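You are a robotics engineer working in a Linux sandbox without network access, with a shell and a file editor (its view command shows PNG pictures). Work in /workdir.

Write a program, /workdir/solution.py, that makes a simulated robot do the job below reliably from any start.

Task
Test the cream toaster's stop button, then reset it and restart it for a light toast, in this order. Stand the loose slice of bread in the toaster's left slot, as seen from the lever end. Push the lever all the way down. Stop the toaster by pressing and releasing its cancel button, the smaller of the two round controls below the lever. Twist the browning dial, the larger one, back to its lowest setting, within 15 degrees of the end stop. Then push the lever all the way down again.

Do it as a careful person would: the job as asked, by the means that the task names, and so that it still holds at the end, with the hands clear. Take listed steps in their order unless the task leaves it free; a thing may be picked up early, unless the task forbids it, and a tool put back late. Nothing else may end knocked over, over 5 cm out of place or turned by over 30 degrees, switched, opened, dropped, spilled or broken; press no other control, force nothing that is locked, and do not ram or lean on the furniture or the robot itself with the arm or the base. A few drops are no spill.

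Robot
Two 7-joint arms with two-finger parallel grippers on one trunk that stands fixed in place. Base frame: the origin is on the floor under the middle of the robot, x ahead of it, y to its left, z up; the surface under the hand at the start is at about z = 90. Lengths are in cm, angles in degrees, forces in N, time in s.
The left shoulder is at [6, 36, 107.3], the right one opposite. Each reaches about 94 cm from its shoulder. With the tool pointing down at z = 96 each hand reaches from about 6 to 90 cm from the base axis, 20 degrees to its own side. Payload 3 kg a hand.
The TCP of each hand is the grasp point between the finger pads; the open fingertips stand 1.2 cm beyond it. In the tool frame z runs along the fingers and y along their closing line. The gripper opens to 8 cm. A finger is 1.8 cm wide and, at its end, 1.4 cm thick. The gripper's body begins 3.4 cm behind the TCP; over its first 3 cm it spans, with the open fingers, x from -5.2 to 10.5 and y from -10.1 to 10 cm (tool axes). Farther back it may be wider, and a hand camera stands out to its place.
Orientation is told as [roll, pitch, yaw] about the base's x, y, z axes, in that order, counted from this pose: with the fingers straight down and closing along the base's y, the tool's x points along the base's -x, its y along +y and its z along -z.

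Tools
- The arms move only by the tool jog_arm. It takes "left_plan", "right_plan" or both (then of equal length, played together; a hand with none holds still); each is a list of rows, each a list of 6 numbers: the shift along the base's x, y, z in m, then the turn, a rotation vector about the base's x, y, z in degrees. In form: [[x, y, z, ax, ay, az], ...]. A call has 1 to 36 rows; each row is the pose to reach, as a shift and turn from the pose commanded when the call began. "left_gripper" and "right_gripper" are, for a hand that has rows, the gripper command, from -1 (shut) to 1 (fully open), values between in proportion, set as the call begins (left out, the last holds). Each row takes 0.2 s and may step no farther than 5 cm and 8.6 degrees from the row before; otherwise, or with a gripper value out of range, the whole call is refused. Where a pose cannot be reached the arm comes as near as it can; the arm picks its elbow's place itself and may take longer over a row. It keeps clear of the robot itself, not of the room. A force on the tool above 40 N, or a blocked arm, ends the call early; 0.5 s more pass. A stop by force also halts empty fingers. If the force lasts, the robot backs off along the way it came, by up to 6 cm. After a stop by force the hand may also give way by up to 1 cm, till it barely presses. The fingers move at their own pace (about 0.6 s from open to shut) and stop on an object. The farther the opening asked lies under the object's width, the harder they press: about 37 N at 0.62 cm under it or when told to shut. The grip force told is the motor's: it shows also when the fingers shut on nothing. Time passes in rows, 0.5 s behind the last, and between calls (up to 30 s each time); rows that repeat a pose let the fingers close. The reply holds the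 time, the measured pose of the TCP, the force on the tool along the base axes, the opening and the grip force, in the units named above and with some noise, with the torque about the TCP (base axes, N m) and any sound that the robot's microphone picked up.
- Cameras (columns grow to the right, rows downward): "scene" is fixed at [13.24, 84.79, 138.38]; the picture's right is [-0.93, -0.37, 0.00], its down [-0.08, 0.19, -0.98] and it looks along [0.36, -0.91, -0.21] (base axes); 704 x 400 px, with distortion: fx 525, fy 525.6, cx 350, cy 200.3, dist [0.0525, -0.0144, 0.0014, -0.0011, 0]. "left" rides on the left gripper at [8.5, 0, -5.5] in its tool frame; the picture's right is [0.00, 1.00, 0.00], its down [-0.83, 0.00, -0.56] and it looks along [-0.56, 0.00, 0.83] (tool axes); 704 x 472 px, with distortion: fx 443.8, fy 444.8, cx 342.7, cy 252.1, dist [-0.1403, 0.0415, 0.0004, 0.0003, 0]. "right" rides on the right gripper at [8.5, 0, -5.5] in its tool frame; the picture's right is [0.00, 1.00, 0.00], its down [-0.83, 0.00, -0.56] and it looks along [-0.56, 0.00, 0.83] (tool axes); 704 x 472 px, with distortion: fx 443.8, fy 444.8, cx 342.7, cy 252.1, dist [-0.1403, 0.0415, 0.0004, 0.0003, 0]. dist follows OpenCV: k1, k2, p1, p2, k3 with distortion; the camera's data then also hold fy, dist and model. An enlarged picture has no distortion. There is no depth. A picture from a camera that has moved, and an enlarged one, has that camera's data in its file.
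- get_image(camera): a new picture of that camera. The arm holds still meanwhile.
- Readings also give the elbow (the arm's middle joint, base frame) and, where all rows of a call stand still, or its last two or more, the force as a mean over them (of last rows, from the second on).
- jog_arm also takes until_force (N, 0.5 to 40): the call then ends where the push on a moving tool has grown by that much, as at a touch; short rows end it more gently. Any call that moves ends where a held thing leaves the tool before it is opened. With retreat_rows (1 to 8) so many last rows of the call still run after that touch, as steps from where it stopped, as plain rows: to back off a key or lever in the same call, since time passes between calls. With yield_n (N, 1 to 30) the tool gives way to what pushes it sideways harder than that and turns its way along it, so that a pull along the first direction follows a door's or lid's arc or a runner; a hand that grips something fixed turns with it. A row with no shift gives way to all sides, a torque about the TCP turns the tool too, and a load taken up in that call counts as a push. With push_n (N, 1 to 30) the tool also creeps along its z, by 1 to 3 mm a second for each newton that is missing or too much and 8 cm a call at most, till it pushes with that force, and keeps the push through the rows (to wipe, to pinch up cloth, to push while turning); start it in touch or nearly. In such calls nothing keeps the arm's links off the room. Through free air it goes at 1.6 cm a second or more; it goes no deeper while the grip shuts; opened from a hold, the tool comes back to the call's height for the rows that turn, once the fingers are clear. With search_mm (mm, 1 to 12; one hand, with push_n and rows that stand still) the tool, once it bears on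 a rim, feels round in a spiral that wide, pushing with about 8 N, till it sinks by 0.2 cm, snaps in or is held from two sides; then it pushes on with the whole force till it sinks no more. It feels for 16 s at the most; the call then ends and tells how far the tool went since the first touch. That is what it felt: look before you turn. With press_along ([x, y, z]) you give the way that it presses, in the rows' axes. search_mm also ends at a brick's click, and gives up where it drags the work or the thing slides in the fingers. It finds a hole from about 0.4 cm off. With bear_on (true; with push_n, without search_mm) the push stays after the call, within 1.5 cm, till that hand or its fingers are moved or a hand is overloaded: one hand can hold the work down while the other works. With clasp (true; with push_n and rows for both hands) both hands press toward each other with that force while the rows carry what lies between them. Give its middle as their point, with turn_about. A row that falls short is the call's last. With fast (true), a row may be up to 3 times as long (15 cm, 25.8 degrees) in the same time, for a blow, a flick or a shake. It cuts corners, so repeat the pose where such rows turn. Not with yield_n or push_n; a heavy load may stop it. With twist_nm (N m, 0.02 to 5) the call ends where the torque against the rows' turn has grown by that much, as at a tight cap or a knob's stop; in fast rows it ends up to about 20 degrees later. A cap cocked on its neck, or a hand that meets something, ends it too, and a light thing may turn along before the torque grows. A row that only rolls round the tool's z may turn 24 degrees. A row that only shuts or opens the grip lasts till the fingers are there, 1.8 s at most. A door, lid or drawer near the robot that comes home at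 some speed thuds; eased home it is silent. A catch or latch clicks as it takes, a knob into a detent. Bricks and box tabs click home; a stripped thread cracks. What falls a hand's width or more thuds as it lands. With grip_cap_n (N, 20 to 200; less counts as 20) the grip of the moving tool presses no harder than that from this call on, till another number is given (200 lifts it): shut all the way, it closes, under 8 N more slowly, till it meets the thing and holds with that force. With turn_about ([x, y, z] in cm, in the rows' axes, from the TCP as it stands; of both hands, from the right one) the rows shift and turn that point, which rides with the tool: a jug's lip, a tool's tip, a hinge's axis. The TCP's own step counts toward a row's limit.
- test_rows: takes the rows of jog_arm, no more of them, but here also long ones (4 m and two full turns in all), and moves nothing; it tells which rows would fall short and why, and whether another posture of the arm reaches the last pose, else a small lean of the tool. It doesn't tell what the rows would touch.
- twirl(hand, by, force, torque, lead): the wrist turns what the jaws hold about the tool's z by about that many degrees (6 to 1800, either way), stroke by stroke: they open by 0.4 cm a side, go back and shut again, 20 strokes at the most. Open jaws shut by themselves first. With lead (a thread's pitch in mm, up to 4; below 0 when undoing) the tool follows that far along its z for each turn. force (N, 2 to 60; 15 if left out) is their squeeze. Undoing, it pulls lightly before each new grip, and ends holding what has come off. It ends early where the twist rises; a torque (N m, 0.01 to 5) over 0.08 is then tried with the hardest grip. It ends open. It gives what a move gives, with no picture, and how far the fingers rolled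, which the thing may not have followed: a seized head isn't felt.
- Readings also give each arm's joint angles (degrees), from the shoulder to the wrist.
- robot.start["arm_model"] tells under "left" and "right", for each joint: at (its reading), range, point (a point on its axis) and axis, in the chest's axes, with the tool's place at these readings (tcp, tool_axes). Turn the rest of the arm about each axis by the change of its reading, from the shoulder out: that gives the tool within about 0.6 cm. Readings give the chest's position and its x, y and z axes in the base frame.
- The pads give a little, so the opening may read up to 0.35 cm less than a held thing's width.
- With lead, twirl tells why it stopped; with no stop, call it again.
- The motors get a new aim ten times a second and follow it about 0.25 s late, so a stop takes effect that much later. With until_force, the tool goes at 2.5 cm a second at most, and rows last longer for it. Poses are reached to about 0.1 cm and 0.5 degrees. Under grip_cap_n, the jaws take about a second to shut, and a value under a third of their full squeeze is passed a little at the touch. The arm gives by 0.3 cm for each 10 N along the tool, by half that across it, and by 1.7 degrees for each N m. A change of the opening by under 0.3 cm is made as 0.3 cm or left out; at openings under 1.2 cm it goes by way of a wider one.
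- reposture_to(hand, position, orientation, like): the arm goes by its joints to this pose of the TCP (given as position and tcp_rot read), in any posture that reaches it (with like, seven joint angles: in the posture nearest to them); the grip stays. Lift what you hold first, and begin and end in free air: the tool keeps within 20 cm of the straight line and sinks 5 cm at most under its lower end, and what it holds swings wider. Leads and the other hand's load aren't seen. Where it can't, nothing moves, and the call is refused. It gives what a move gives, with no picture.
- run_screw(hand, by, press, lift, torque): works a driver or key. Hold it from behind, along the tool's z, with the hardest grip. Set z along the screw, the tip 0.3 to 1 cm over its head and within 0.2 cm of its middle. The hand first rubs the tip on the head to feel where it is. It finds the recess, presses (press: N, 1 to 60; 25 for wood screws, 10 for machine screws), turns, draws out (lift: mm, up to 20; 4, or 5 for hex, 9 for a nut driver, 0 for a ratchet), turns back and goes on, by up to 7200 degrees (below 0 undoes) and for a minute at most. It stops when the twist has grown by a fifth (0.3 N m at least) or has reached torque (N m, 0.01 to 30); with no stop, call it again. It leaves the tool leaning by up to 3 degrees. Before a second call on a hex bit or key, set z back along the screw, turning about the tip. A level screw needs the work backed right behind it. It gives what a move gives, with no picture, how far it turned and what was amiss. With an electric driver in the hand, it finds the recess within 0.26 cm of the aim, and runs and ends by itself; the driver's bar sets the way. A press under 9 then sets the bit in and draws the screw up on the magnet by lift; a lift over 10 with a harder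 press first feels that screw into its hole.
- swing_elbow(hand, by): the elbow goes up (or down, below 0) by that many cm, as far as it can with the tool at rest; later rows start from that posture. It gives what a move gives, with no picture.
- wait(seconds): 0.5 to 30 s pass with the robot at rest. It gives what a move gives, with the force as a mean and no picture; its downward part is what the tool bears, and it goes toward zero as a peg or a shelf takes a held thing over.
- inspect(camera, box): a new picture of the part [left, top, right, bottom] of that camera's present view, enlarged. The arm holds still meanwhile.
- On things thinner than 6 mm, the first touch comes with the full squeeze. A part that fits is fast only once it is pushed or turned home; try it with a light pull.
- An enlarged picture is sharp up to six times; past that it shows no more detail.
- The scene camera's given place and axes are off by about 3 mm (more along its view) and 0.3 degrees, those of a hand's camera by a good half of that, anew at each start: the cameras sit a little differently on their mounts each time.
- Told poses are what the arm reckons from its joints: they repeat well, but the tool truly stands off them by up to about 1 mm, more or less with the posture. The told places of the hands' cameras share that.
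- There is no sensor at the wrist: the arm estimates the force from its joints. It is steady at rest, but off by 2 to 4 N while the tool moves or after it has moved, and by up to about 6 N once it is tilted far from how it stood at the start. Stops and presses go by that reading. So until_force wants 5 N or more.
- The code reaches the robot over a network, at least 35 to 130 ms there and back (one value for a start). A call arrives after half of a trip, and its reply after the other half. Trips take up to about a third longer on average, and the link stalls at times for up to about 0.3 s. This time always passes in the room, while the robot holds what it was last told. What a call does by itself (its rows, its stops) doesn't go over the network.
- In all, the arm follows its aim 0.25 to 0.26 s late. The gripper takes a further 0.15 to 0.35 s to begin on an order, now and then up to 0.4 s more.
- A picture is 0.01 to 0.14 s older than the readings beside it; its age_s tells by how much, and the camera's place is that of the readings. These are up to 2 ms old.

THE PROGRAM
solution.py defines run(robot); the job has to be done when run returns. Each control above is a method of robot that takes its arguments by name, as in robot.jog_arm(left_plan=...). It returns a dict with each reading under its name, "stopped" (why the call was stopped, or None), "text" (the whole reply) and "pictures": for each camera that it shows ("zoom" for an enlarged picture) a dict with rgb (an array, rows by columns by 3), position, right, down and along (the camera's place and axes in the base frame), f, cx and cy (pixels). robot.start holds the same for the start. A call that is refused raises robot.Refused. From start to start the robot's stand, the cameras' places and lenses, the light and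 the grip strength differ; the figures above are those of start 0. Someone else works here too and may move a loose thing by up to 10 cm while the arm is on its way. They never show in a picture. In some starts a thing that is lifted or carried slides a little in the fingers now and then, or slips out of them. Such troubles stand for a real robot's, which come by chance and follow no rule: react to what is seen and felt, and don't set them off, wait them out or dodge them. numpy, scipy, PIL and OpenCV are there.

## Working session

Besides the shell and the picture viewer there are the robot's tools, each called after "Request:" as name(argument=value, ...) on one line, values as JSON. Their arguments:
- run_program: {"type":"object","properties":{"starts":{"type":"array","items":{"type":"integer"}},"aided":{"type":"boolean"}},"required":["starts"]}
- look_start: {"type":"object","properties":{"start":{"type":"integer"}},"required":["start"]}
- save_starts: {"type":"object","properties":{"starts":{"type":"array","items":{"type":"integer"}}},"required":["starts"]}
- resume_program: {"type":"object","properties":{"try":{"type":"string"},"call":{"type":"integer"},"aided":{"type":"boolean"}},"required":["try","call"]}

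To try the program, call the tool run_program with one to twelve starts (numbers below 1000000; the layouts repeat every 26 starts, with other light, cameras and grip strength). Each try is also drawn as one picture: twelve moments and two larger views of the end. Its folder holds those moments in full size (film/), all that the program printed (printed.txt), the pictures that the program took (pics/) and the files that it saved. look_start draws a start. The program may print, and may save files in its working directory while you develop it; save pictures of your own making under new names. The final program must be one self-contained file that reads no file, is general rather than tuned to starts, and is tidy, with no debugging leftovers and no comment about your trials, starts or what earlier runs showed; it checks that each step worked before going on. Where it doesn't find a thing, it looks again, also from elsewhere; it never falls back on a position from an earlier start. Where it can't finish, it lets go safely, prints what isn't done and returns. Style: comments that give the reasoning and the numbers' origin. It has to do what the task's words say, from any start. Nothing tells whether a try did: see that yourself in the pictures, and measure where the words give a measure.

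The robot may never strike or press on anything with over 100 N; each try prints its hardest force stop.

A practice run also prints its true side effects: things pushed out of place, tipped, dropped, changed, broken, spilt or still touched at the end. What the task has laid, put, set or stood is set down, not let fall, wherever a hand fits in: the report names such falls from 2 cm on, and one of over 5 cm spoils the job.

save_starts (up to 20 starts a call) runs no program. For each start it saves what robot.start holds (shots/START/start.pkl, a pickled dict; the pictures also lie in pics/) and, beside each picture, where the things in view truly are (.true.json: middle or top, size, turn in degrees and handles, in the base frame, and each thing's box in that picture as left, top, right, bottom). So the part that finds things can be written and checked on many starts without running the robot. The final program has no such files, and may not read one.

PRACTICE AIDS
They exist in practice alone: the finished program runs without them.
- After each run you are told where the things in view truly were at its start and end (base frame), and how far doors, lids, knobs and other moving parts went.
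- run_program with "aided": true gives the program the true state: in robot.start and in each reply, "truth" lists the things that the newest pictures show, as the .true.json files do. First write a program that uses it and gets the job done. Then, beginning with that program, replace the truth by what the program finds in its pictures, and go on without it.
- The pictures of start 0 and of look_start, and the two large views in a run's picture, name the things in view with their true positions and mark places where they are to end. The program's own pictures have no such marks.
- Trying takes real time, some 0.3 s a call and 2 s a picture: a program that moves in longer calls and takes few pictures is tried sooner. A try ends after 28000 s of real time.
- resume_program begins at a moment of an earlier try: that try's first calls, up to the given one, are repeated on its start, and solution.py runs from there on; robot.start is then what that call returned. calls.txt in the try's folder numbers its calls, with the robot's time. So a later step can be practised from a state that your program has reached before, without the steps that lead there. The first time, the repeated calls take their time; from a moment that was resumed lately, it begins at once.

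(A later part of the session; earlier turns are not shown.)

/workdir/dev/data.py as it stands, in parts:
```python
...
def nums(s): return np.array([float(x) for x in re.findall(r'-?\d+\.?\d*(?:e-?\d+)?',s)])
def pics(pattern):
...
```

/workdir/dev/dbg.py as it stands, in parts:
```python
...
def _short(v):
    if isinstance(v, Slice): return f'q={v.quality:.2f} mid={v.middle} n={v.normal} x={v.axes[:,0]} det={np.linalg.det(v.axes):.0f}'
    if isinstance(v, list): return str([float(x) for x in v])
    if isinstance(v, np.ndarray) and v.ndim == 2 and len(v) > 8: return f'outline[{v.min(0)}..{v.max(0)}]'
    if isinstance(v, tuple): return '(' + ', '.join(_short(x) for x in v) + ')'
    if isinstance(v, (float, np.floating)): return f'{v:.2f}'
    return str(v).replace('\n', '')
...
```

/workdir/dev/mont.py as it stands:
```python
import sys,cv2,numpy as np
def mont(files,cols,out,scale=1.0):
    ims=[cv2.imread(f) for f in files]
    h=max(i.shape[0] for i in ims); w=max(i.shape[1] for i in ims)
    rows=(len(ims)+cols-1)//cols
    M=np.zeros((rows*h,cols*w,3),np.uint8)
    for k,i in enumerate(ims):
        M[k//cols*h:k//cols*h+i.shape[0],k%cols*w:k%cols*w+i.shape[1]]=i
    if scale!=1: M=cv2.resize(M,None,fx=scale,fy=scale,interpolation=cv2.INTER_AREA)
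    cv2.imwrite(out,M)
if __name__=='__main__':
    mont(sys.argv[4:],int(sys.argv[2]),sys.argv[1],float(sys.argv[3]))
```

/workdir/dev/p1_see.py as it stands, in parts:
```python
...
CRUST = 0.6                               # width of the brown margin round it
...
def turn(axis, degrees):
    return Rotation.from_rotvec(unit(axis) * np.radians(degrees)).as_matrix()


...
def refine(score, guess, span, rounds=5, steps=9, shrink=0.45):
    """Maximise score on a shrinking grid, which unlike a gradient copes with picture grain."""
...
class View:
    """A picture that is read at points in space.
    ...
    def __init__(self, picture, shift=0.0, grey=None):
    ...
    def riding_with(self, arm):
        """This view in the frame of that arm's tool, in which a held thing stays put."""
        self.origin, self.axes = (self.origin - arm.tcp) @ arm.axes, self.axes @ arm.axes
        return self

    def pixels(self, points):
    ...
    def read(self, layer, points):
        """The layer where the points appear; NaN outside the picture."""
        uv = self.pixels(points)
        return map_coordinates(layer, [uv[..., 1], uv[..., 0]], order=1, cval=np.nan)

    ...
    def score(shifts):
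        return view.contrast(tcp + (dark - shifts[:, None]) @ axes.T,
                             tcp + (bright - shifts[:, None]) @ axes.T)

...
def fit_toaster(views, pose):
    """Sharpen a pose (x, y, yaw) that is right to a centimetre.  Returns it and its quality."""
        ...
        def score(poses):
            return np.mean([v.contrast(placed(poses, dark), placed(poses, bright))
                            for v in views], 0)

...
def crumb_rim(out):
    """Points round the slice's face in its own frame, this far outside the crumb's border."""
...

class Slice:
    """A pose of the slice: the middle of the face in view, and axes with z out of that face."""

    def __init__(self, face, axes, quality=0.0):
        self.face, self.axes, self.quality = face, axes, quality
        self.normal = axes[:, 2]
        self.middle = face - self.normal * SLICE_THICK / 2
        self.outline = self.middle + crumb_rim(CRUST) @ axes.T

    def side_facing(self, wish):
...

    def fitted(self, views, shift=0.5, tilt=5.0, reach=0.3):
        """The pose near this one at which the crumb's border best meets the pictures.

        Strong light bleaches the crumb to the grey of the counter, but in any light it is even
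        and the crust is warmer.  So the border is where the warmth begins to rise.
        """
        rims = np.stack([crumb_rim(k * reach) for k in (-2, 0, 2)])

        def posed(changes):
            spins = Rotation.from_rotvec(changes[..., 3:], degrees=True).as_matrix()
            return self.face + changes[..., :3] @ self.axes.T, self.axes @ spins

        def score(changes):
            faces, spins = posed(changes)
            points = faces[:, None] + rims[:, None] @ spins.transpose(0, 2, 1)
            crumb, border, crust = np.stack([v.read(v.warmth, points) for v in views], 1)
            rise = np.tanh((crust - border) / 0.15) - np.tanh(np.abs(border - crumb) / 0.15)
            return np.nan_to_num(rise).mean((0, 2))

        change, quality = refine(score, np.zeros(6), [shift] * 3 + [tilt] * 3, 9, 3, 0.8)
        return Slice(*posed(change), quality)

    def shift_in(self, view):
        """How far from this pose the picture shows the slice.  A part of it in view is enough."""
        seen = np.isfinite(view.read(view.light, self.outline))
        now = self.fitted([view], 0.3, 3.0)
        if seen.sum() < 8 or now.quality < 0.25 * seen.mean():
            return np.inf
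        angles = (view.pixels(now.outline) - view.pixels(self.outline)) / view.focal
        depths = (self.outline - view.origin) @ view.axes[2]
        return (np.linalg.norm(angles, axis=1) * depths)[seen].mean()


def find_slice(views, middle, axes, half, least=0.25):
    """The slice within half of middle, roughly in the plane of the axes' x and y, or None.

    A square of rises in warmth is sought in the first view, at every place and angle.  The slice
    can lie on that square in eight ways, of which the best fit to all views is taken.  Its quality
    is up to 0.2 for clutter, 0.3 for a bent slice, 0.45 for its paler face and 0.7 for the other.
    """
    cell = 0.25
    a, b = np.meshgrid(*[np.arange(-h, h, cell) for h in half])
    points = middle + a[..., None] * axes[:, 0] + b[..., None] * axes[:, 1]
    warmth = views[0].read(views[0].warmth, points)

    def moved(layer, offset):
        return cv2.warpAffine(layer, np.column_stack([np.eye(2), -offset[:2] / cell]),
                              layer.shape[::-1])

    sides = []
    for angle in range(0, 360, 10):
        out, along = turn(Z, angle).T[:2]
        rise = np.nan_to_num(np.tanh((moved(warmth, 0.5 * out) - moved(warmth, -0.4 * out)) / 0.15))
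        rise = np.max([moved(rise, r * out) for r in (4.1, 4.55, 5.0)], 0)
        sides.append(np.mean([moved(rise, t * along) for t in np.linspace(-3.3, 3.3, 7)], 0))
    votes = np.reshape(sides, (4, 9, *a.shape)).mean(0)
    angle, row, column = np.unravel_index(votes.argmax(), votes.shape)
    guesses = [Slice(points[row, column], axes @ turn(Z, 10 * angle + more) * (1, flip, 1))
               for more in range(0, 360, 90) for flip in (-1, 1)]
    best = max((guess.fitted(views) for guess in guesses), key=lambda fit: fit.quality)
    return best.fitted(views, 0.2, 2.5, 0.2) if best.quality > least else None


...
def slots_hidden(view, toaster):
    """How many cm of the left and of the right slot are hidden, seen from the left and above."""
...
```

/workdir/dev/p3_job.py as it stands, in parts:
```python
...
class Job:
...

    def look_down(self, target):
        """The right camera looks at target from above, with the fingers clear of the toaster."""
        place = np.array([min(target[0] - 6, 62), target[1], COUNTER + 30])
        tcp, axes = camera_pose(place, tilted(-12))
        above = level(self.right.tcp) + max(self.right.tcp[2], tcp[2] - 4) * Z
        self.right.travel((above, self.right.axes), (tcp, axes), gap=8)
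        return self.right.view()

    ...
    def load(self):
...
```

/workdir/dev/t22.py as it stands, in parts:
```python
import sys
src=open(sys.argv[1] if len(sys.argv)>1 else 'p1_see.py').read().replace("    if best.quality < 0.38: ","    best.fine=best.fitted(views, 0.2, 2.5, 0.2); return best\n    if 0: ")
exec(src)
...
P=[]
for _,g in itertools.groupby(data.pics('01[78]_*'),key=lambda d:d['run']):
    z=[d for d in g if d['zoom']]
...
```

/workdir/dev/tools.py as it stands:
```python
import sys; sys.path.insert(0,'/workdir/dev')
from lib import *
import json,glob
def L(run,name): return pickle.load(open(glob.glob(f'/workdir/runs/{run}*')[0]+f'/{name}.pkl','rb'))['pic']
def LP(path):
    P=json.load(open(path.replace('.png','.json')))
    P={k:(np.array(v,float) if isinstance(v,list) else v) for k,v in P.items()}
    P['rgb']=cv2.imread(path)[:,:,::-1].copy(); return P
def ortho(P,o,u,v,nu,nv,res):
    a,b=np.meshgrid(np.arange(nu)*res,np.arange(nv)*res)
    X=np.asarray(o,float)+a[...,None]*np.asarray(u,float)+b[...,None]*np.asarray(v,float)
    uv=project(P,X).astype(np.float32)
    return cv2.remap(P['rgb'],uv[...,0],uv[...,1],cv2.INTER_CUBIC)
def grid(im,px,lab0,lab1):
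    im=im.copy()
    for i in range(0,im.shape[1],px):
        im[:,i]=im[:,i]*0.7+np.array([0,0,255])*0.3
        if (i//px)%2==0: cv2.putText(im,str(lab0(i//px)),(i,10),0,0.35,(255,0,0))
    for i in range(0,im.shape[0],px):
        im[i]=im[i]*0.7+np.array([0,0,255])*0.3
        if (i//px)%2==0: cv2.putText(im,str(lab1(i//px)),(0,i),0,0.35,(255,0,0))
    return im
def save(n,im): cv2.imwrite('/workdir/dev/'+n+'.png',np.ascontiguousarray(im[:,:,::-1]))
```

View /workdir/dev/m1.png

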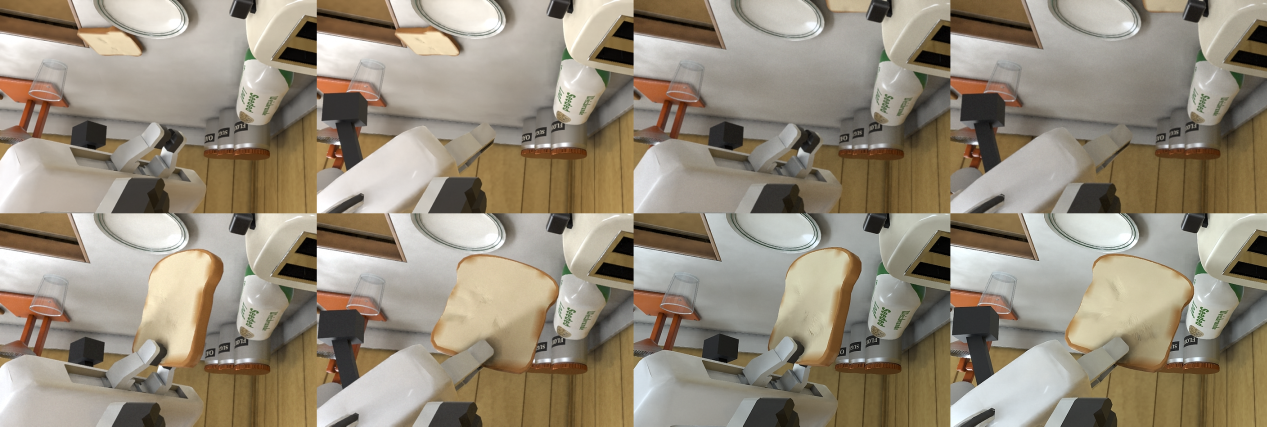

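```bash
cd /workdir/dev
cat > t23.py <<'EOF'
import sys
base=open('p1_see.py').read().replace("    return best.fitted(views, 0.2, 2.5, 0.2) if best.quality > least else None","    best.fine=best.fitted(views, 0.2, 2.5, 0.2); return best")
old="rise = np.tanh((crust - border) / 0.15) - np.tanh(np.abs(border - crumb) / 0.15)"
four=base.replace("rims = np.stack([crumb_rim(k * reach) for k in (-2, 0, 2)])","rims = np.stack([crumb_rim(k) for k in (-2*reach, 0, 2*reach, 0.6+2*reach)])").replace("crumb, border, crust =","crumb, border, crust, beyond =")
V={'now':base,
 'abs':base.replace(old,"rise = np.tanh(np.abs(crust - border) / 0.15) - np.tanh(np.abs(border - crumb) / 0.15)"),
 'max':four.replace(old,"rise = np.tanh(np.maximum(crust - border, np.abs(beyond-border)) / 0.15) - np.tanh(np.abs(border - crumb) / 0.15)"),
 'sum':four.replace(old,"rise = 0.65*np.tanh((crust - border) / 0.15) + 0.35*np.tanh(np.abs(beyond-border) / 0.15) - np.tanh(np.abs(border - crumb) / 0.15)"),
 'fall':four.replace(old,"rise = np.tanh(np.maximum(crust - border, 0.7*(border-beyond)) / 0.15) - np.tanh(np.abs(border - crumb) / 0.15)")}
import tools as T, data, pickle, itertools, types, numpy as np
from multiprocessing import Pool
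np.set_printoptions(precision=2,suppress=True,linewidth=190)
M={}
for k,s in V.items(): M[k]={}; exec(s,M[k])
globals().update({k:M['now'][k] for k in 'View X Y Z turn'.split()})
def view(d): return View(T.LP(d['file']),d['shift'],View(T.LP(d['first'])).grey)
def ride(d): return view(d).riding_with(types.SimpleNamespace(tcp=d['pose']['right'][0],axes=d['pose']['right'][1]))
P=[]
for _,g in itertools.groupby(list(data.pics('01[78]_*'))+list(data.pics('020_*')),key=lambda d:d['run']):
    z=[d for d in g if d['zoom']]
    P+=list(zip(z[::2],z[1::2]))
def one(p):
    a,b=p; ax=b['pose']['right'][1]; vs=[ride(b),ride(a)]
    t=data.nums(b['line'].split('left')[1])[:3]; tl=ax.T@(t-b['pose']['right'][0]); held=t[2]>110
    out={}
    for k in M:
        h=M[k]['find_slice'](vs,ax.T@(-4.5*Z)+0.4*Y,turn(X,-90),(11,11))
        out[k]=[h.quality,*(h.fine.middle-tl),*h.fine.normal[[0,2]]]
    return b['run'],held,out
with Pool(2) as p: R=p.map(one,P)
pickle.dump(R,open('r23.pkl','wb'))
for k in M:
    e=np.array([r[2][k] for r in R if not r[1]]); h=np.array([r[2][k] for r in R if r[1]])
    print(k,'empty n',len(e),'max',np.sort(e[:,0])[-3:],'held n',len(h),'min',np.sort(h[:,0])[:5],'med',np.median(h[:,0]).round(2),'err mean',h[:,1:4].mean(0),'sd',h[:,1:4].std(0),'max',np.abs(h[:,1:4]).max(0),'n',h[:,4:].mean(0),h[:,4:].std(0))
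EOF
time python3 t23.py
```

```text
now empty n 28 max [0.2  0.21 0.22] held n 23 min [0.15 0.17 0.35 0.39 0.44] med 0.6 err mean [-0.35 -0.2   0.26] sd [1.01 0.22 0.79] max [3.67 0.87 2.81] n [ 0.11 -0.14] [0.06 0.06]
abs empty n 28 max [0.27 0.27 0.28] held n 23 min [0.28 0.32 0.55 0.57 0.57] med 0.64 err mean [-0.3  -0.31  0.28] sd [1.02 0.48 0.65] max [3.98 1.08 2.68] n [-0.01 -0.12] [0.11 0.06]
max empty n 28 max [0.4  0.41 0.42] held n 23 min [0.53 0.54 0.72 0.72 0.73] med 0.8 err mean [-0.25 -0.29  0.15] sd [0.92 0.5  0.47] max [3.19 1.23 1.7 ] n [ 0.06 -0.09] [0.09 0.06]
sum empty n 28 max [0.26 0.27 0.28] held n 23 min [0.22 0.23 0.43 0.47 0.53] med 0.65 err mean [-0.29 -0.05  0.19] sd [0.76 0.31 0.61] max [3.   1.   2.48] n [ 0.08 -0.12] [0.05 0.05]
fall empty n 28 max [0.27 0.28 0.29] held n 23 min [0.35 0.36 0.59 0.6  0.6 ] med 0.69 err mean [-0.33 -0.21  0.2 ] sd [0.92 0.46 0.47] max [3.67 1.11 1.65] n [ 0.02 -0.12] [0.09 0.05]
real	4m34.877s
user	7m3.554s
sys	1m15.343s
```

```bash
cd /workdir/dev; python3 - <<'EOF'
import pickle,numpy as np
np.set_printoptions(precision=2,suppress=True,linewidth=190)
R=pickle.load(open('r23.pkl','rb'))
for r in R:
    if r[1] and (r[2]['now'][0]<0.56 or abs(r[2]['now'][1])>0.5): print(r[0],*[f"{k} {np.array(r[2][k][:4])}" for k in('now','max','sum','fall')])
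EOF
ls ../runs/020_start21/pics/*zoom.png ../runs/020_start19/pics/*zoom.png | wc -l; python3 mont.py m1.png 4 0.45 $(ls ../runs/020_start21/pics/*zoom.png | sed -n '3,4p')  $(ls ../runs/020_start19/pics/*zoom.png | tail -2)
```

```text
018_start27 now [ 0.44 -0.17  0.1   0.  ] max [ 0.76 -0.19  0.25 -0.01] sum [ 0.53 -0.18  0.14 -0.  ] fall [ 0.67 -0.2   0.13  0.02]
020_start18 now [ 0.15 -3.67 -0.87  2.81] max [ 0.54 -3.19  0.68  1.7 ] sum [ 0.23 -3.    0.71  1.76] fall [ 0.35 -3.67  0.74  1.65]
020_start21 now [ 0.17 -3.54  0.25  2.76] max [ 0.53 -3.16  0.73  1.46] sum [ 0.22 -2.41  1.    2.48] fall [ 0.36 -2.83  0.85  1.56]
020_start22 now [ 0.56 -0.05 -0.11 -0.13] max [ 0.8   0.08 -0.31 -0.19] sum [ 0.63 -0.01 -0.13 -0.14] fall [ 0.69 -0.15 -0.08 -0.19]
020_start24 now [ 0.35  0.03 -0.66  0.26] max [ 0.72  0.4  -1.06  0.31] sum [ 0.43 -0.19  0.05  0.02] fall [ 0.6   0.01 -0.61  0.37]
020_start24 now [ 0.39 -0.13 -0.25  0.15] max [ 0.73  0.39 -1.23  0.35] sum [ 0.47 -0.17  0.04  0.1 ] fall [ 0.61  0.   -0.71  0.42]
14
```

View /workdir/dev/m1.png

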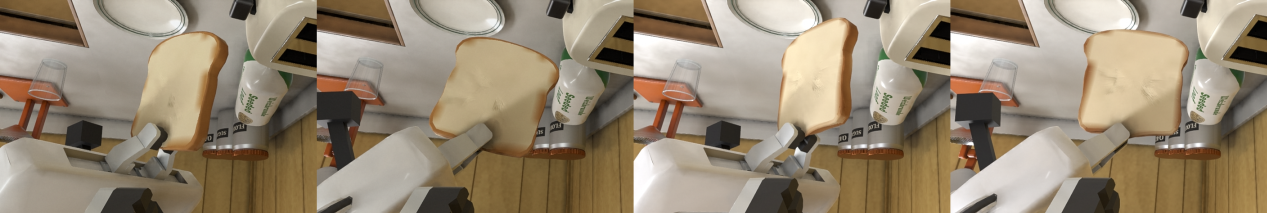

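```bash
cd /workdir/dev; cp p1_see.py p1_v4.py; python3 - <<'EOF'
def sub(f, a, b):
    s=open(f).read(); assert s.count(a)==1,(f,a,s.count(a)); open(f,'w').write(s.replace(a,b))
f='p1_see.py'
sub(f,'''class Slice:
''','''def border_score(crumb, border, crust, beyond):
    """How well four warmths, read from the inside outwards, look like the crumb's border.

    Strong light bleaches the crumb to the grey of the counter, but in any light it is even and
    the crust is warmer.  One face has little crust; there the step to the background counts.
    """
    steps = np.tanh(np.array([crust - border, abs(beyond - border), abs(crumb - border)]) / 0.15)
    return np.nan_to_num(0.65 * steps[0] + 0.35 * steps[1] - steps[2])


class Slice:
''')
sub(f,'''        """The pose near this one at which the crumb's border best meets the pictures.

        Strong light bleaches the crumb to the grey of the counter, but in any light it is even
        and the crust is warmer.  So the border is where the warmth begins to rise.
        """
        rims = np.stack([crumb_rim(k * reach) for k in (-2, 0, 2)])
''','''        """The pose near this one at which the crumb's border best meets the pictures."""
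        rims = np.stack([crumb_rim(out) for out in (-reach, 0, reach, CRUST + reach)])
''')
sub(f,"tilt=5.0, reach=0.3)","tilt=5.0, reach=0.6)")
sub(f,"best.fitted(views, 0.2, 2.5, 0.2)","best.fitted(views, 0.2, 2.5, 0.4)")
sub(f,'''            crumb, border, crust = np.stack([v.read(v.warmth, points) for v in views], 1)
            rise = np.tanh((crust - border) / 0.15) - np.tanh(np.abs(border - crumb) / 0.15)
            return np.nan_to_num(rise).mean((0, 2))
''','''            return np.mean([border_score(*v.read(v.warmth, points)) for v in views], (0, 2))
''')
sub(f,'''        rise = np.nan_to_num(np.tanh((moved(warmth, 0.5 * out) - moved(warmth, -0.4 * out)) / 0.15))
        rise = np.max([moved(rise, r * out) for r in (4.1, 4.55, 5.0)], 0)
        sides.append(np.mean([moved(rise, t * along) for t in np.linspace(-3.3, 3.3, 7)], 0))
''','''        border = border_score(*[moved(warmth, r * out) for r in (-1.6, -0.4, 0.5, 1.4)])
        border = np.max([moved(border, r * out) for r in (4.1, 4.55, 5.0)], 0)
        sides.append(np.mean([moved(border, t * along) for t in np.linspace(-3.3, 3.3, 7)], 0))
''')
sub(f,"A square of rises in warmth is sought","A square of such borders is sought")
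EOF
cat > t24.py <<'EOF'
import sys
src=open(sys.argv[1]).read().replace("    return best.fitted(views, 0.2, 2.5, 0.4) if best.quality > least else None","    best.fine=best.fitted(views, 0.2, 2.5, 0.4); return best")
exec(src)
import tools as T, data, pickle, itertools, types
from multiprocessing import Pool
np.set_printoptions(precision=2,suppress=True,linewidth=190)
def view(d): return View(T.LP(d['file']),d['shift'],View(T.LP(d['first'])).grey)
def ride(d): return view(d).riding_with(types.SimpleNamespace(tcp=d['pose']['right'][0],axes=d['pose']['right'][1]))
J=[]
for _,g in itertools.groupby(list(data.pics('01[78]_*'))+list(data.pics('020_*')),key=lambda d:d['run']):
    g=list(g); z=[d for d in g if d['zoom']]
    J+=[('held',p) for p in zip(z[::2],z[1::2])]
    seen=set()
    for d in g:
        w=d['last'].split('<')[0]
        if d['cam']=='right' and w in('look_down','survey') and any(a.startswith('find_slice') for a in d['after']):
            t=data.nums(d['line'].split('right')[1])[:3]; key=(w,*np.round(t/2),*np.round(d['pose']['right'][0]/3))
            if key not in seen: J.append((w,d))
            seen.add(key)
def one(j):
    k,p=j
    if k=='held':
        a,b=p; ax=b['pose']['right'][1]; vs=[ride(b),ride(a)]
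        t=data.nums(b['line'].split('left')[1])[:3]; tl=ax.T@(t-b['pose']['right'][0])
        h=find_slice(vs,ax.T@(-4.5*Z)+0.4*Y,turn(X,-90),(11,11))
        return 'held' if t[2]>110 else 'empty',b['file'],h.quality,h.fine.middle-tl
    v=view(p); t=data.nums(p['line'].split('right')[1])[:3]
    if k=='survey': mid,half=np.array([58,-25,92.]),(30,48)
    else: mid,half=p['pose']['right'][0]*(1,1,0)+(-1,0,92.),(18,22)
    h=find_slice([v],mid,np.eye(3),half)
    uv=v.pixels(t); inside=85<t[2]<100 and 60<uv[0]<644 and 50<uv[1]<400
    out=not(85<t[2]<100 and -60<uv[0]<764 and -50<uv[1]<500)
    near=np.linalg.norm((t-mid)[:2])<5
    return k+('_none' if out else '_part' if not inside else '_near' if near and k!='survey' else '_far'),p['file'],h.quality,h.fine.middle-t
with Pool(2) as p: R=p.map(one,J,1)
pickle.dump(R,open('r24.pkl','wb'))
for k in sorted({r[0] for r in R}):
    q=np.sort([r[2] for r in R if r[0]==k]); e=np.array([r[3] for r in R if r[0]==k])
    if 'none' in k or k=='empty': print(k,len(q),'max',q[-6:])
    else:
        print(k,len(q),'min',q[:6],'med',np.median(q).round(2),'err',e.mean(0),e.std(0),np.abs(e).max(0))
        for r in R:
            if r[0]==k and np.linalg.norm(r[3][:2])>(1 if k in('held','look_down_near') else 3): print('    ',r[1][14:],round(r[2],2),r[3])
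EOF
export OMP_NUM_THREADS=1 OPENBLAS_NUM_THREADS=1; time python3 t24.py p1_see.py
```

```text
empty 28 max [0.23 0.23 0.23 0.23 0.27 0.28]
held 23 min [0.43 0.46 0.48 0.48 0.53 0.63] med 0.65 err [-0.05 -0.15  0.02] [0.12 0.12 0.11] [0.28 0.42 0.23]
look_down_far 19 min [0.33 0.35 0.35 0.39 0.4  0.56] med 0.66 err [-0.03  0.19 -0.42] [0.73 0.68 0.46] [2.24 1.75 1.13]
look_down_near 117 min [0.57 0.61 0.61 0.62 0.62 0.63] med 0.77 err [ 0.15 -0.03 -0.55] [0.16 0.09 0.45] [0.73 0.25 2.48]
look_down_none 16 max [0.32 0.33 0.33 0.35 0.37 0.38]
look_down_part 3 min [0.22 0.26 0.55] med 0.26 err [-13.58 -11.8   -0.14] [13.81 11.32  0.65] [32.52 27.09  0.96]
     020_start18/pics/042_right.png 0.26 [-8.26 -8.28  0.64]
     020_start22/pics/089_right.png 0.22 [-32.52 -27.09  -0.96]
survey_far 12 min [0.3  0.31 0.35 0.37 0.38 0.4 ] med 0.44 err [-2.01  3.91 -0.4 ] [ 6.11 16.    0.63] [17.82 56.27  1.14]
     018_start18/pics/045_right.png 0.3 [-1.84 -9.23 -0.46]
     018_start24/pics/045_right.png 0.35 [-12.54   1.12   1.14]
     018_start25/pics/049_right.png 0.37 [ 2.88 -1.   -1.11]
     018_start25/pics/051_right.png 0.31 [-17.82  56.27   0.1 ]
survey_none 23 max [0.3  0.31 0.31 0.31 0.32 0.32]
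real	3m2.259s
user	5m48.504s
sys	0m9.549s
```

```bash
cd /workdir/dev; python3 - <<'EOF'
import pickle,numpy as np,data
np.set_printoptions(precision=1,suppress=True,linewidth=190)
R=pickle.load(open('r24.pkl','rb'))
T={}
for d in list(data.pics('018_*'))+list(data.pics('020_*')):
    if d['cam']=='right': T[d['file']]=data.nums(d['line'].split('right')[1])[:3]
for r in sorted(R,key=lambda r:-r[2]):
    if 'none' in r[0] and r[2]>0.24: print(r[0][:4],r[1][14:25],round(r[2],2),r[3]+T[r[1]],end=' | ')
EOF
```

```text
look 020_start29 0.38 [ 26.3 -29.   91.2] | look 020_start35 0.37 [ 26.5 -29.7  90.2] | look 020_start32 0.35 [ 20.5 -47.8  93.3] | look 020_start32 0.33 [ 26.7 -49.8  92. ] | look 020_start30 0.33 [ 37.8 -19.6  91.6] | surv 020_start35 0.32 [44.2  5.7 93.3] | surv 020_start18 0.32 [48.8 14.4 93.2] | look 020_start18 0.32 [ 37.7 -18.6  93.1] | look 020_start29 0.31 [ 33.5 -23.9  91.2] | surv 020_start26 0.31 [44.5  4.9 92.5] | surv 018_start17 0.31 [48.8  9.7 92.9] | look 020_start35 0.31 [ 33.2 -23.8  92.7] | surv 020_start29 0.31 [44.2  5.4 93.1] | surv 018_start20 0.3 [49.5 14.8 91.2] | surv 020_start32 0.3 [44.1  4.7 92.3] | surv 020_start30 0.3 [49.5 18.9 90.9] | surv 020_start21 0.29 [49.   9.6 92.3] | look 020_start21 0.28 [ 37.7 -23.4  89.2] | surv 020_start29 0.27 [ 44.5 -50.6  90.6] | surv 018_start20 0.26 [ 49.1 -24.1  92.5] | look 020_start32 0.26 [ 33.7 -52.5  91.7] | surv 020_start26 0.26 [ 44.6 -51.6  90.8] | surv 020_start21 0.26 [ 48.7 -24.3  92. ] | surv 020_start35 0.26 [ 44.4 -50.3  90.4] | look 020_start26 0.26 [ 33.1 -52.3  89.2] | surv 020_start30 0.26 [ 49.3 -20.   90.4] | surv 020_start18 0.25 [ 49.1 -21.6  91.5] | surv 018_start17 0.25 [ 49.1 -23.5  91. ] | surv 018_start20 0.25 [ 48.6 -45.2  92. ] | surv 018_start17 0.25 [ 48.2 -43.4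  92.5] | surv 020_start32 0.25 [ 44.3 -50.4  90.7] | surv 020_start18 0.25 [ 48.6 -22.1  90.6] | surv 020_start30 0.25 [ 49.4 -21.1  91.3] | surv 020_start21 0.25 [ 49.  -24.4  90.6] | 
```

```bash
cd /workdir/dev; python3 - <<'EOF'
def sub(f, a, b):
    s=open(f).read(); assert s.count(a)==1,(f,a,s.count(a)); open(f,'w').write(s.replace(a,b))
f='p1_see.py'
sub(f,'''    def __init__(self, face, axes, quality=0.0):
        self.face, self.axes, self.quality = face, axes, quality
''','''    def __init__(self, face, axes, scores=None):
        self.face, self.axes, self.scores = face, axes, scores      # scores: along the border
''')
sub(f,'''        def score(changes):
            faces, spins''','''        def scores(changes):
            faces, spins''')
sub(f,"for v in views], (0, 2))","for v in views], 0)")
sub(f,'''        change, quality = refine(score, np.zeros(6), [shift] * 3 + [tilt] * 3, 9, 3, 0.8)
        return Slice(*posed(change), quality)
''','''        change, _ = refine(lambda changes: scores(changes).mean(1), np.zeros(6),
                           [shift] * 3 + [tilt] * 3, rounds=9, steps=3, shrink=0.8)
        return Slice(*posed(change), scores(change[None])[0])
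''')
sub(f,"now.quality < 0.25 * seen.mean()","now.scores[seen].mean() < 0.25")
sub(f,"votes = np.reshape(sides, (4, 9, *a.shape)).mean(0)","votes = weaker_part(np.reshape(sides, (4, 9, *a.shape)))")
sub(f,"key=lambda fit: fit.quality)\n    return best.fitted(views, 0.2, 2.5, 0.4) if best.quality > least else None","key=lambda fit: fit.scores.mean())\n    return best.fitted(views, 0.2, 2.5, 0.4) if weaker_part(best.scores) > least else None")
sub(f,'''class Slice:
''','''def weaker_part(scores):
    """The mean without the best quarter, since any straight edge passes for one side."""
    return np.sort(scores, 0)[:len(scores) * 3 // 4].mean(0)


class Slice:
''')
sub('t24.py','if best.quality > least else None","    best.fine=','if weaker_part(best.scores) > least else None","    best.quality=weaker_part(best.scores); best.fine=')
sub('dbg.py',"q={v.quality:.2f}","q={weaker_part(v.scores):.2f}")
EOF
export OMP_NUM_THREADS=1 OPENBLAS_NUM_THREADS=1; time python3 t24.py p1_see.py
```

```text
empty 28 max [0.08 0.08 0.08 0.09 0.1  0.11]
held 23 min [0.3  0.36 0.38 0.38 0.39 0.53] med 0.56 err [-0.06 -0.16  0.02] [0.12 0.13 0.11] [0.23 0.42 0.23]
look_down_far 19 min [0.01 0.13 0.17 0.19 0.44 0.45] med 0.58 err [ 0.07  0.24 -0.41] [0.59 0.6  0.5 ] [1.73 1.75 1.13]
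look_down_near 117 min [0.47 0.5  0.5  0.52 0.53 0.54] med 0.73 err [ 0.15 -0.04 -0.54] [0.16 0.1  0.45] [0.72 0.25 2.48]
look_down_none 16 max [0.11 0.11 0.12 0.2  0.2  0.2 ]
look_down_part 3 min [0.05 0.07 0.42] med 0.07 err [-13.32 -10.32   0.65] [13.43  9.28  0.28] [31.7  22.67  0.95]
     020_start18/pics/042_right.png 0.05 [-8.27 -7.96  0.73]
     020_start22/pics/089_right.png 0.07 [-31.7  -22.67   0.95]
survey_far 12 min [0.05 0.1  0.12 0.14 0.17 0.24] med 0.29 err [-1.05  3.86 -0.33] [ 5.02 15.9   1.16] [17.16 55.87  2.87]
     018_start18/pics/045_right.png 0.05 [-2.61 -9.48  1.81]
     018_start25/pics/049_right.png 0.1 [ 2.95 -1.02 -1.18]
     018_start25/pics/051_right.png 0.12 [-17.16  55.87   0.37]
survey_none 23 max [0.08 0.1  0.1  0.1  0.1  0.1 ]
real	3m9.176s
user	6m1.313s
sys	0m10.192s
```

```bash
cd /workdir/dev; cat > t25.py <<'EOF'
exec(open('p1_see.py').read())
import tools as T, data, itertools
def view(d): return View(T.LP(d['file']),d['shift'],View(T.LP(d['first'])).grey)
ims=[]
for run,g in itertools.groupby(list(data.pics('016_*'))+list(data.pics('017_*')),key=lambda d:d['run']):
    out=[]
    for d in g:
        a=[x for x in d['after'] if x.startswith('lever_travel')]
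        if d['cam']=='right' and a:
            v=view(d); guess=d['pose']['right'][0][:2]+(11.1,0)
            t=fit_toaster([v],(*guess,0))[0]
            out.append(f"{a[0][13:17]}:{[float(x) for x in slots_hidden(v,t)]}")
            if len(out)==1 and len(ims)<4: ims.append(cv2.imread(d['file'])[250:472,200:500])
    print(run,*out)
cv2.imwrite('m1.png',np.hstack(ims))
EOF
python3 t25.py
```

```text
016_start100 0.20:[4.75, 0.25] 7.40:[3.75, 1.75] 0.20:[0.25, 0.25] 0.20:[1.0, 0.25] 7.50:[4.0, 1.0]
016_start101
016_start102 0.30:[1.5, 0.0] 7.40:[4.0, 2.0] 0.30:[1.5, 0.0] 0.30:[1.25, 0.0] 7.40:[4.5, 2.25]
016_start103 0.20:[0.75, 0.0] 7.40:[4.0, 2.0] 0.20:[0.75, 0.0] 0.20:[0.5, 0.0] 8.20:[3.75, 0.0]
016_start104 0.30:[15.25, 0.0] 7.40:[3.75, 2.0] 0.30:[15.5, 0.0] 0.30:[15.25, 0.0] 7.40:[7.25, 1.5]
016_start105 0.20:[1.0, 0.0] 7.50:[4.25, 1.75] 0.20:[0.25, 0.0] 0.30:[0.0, 0.0] 7.50:[4.5, 0.75]
016_start106 0.30:[1.0, 0.0] 7.40:[4.25, 2.25] 0.30:[0.0, 0.0] 0.30:[0.0, 0.0] 7.50:[4.5, 2.0]
016_start107 0.20:[0.75, 0.0] 7.50:[4.25, 2.0] 0.20:[0.25, 0.0] 0.20:[0.25, 0.0] 7.50:[6.5, 2.5]
016_start108 0.20:[1.75, 0.0] 7.40:[3.5, 1.75] 0.30:[0.5, 0.0] 0.30:[0.5, 0.0] 7.40:[5.75, 1.75]
016_start109 0.20:[1.25, 0.0] 7.40:[4.75, 2.5] 0.20:[1.0, 0.0] 0.20:[1.0, 0.0] 7.40:[4.75, 2.25]
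016_start110 0.20:[1.75, 0.0] 7.40:[3.75, 1.5] 0.20:[1.0, 0.0] 0.20:[0.75, 0.0] 7.40:[4.25, 1.0]
016_start111
017_start101 0.10:[1.5, 0.0] 7.20:[4.25, 2.25] 0.10:[0.5, 0.0] -0.0:[0.0, 0.0] 7.20:[5.75, 2.25]
017_start111 0.20:[1.75, 0.0] 7.30:[4.0, 1.5] 0.20:[0.75, 0.0] 0.20:[0.75, 0.25] 7.30:[7.0, 2.25]
017_start17 0.20:[1.75, 0.0] 7.50:[3.5, 1.75] 0.30:[1.25, 0.5] 0.20:[1.5, 0.25] 7.40:[4.75, 1.75]
017_start18 0.20:[1.5, 0.0] 7.30:[3.75, 2.0] 0.20:[0.0, 0.0] 0.20:[0.25, 0.0] 7.40:[5.0, 1.5]
017_start19 0.20:[1.5, 0.0] 7.40:[4.0, 2.0] 0.20:[0.5, 0.0] 0.20:[0.75, 0.0] 7.40:[4.5, 2.0]
017_start20 0.10:[1.0, 0.0] 7.30:[4.25, 2.0] 0.10:[0.0, 0.0] 0.10:[0.25, 0.0] 7.30:[5.0, 2.0]
```

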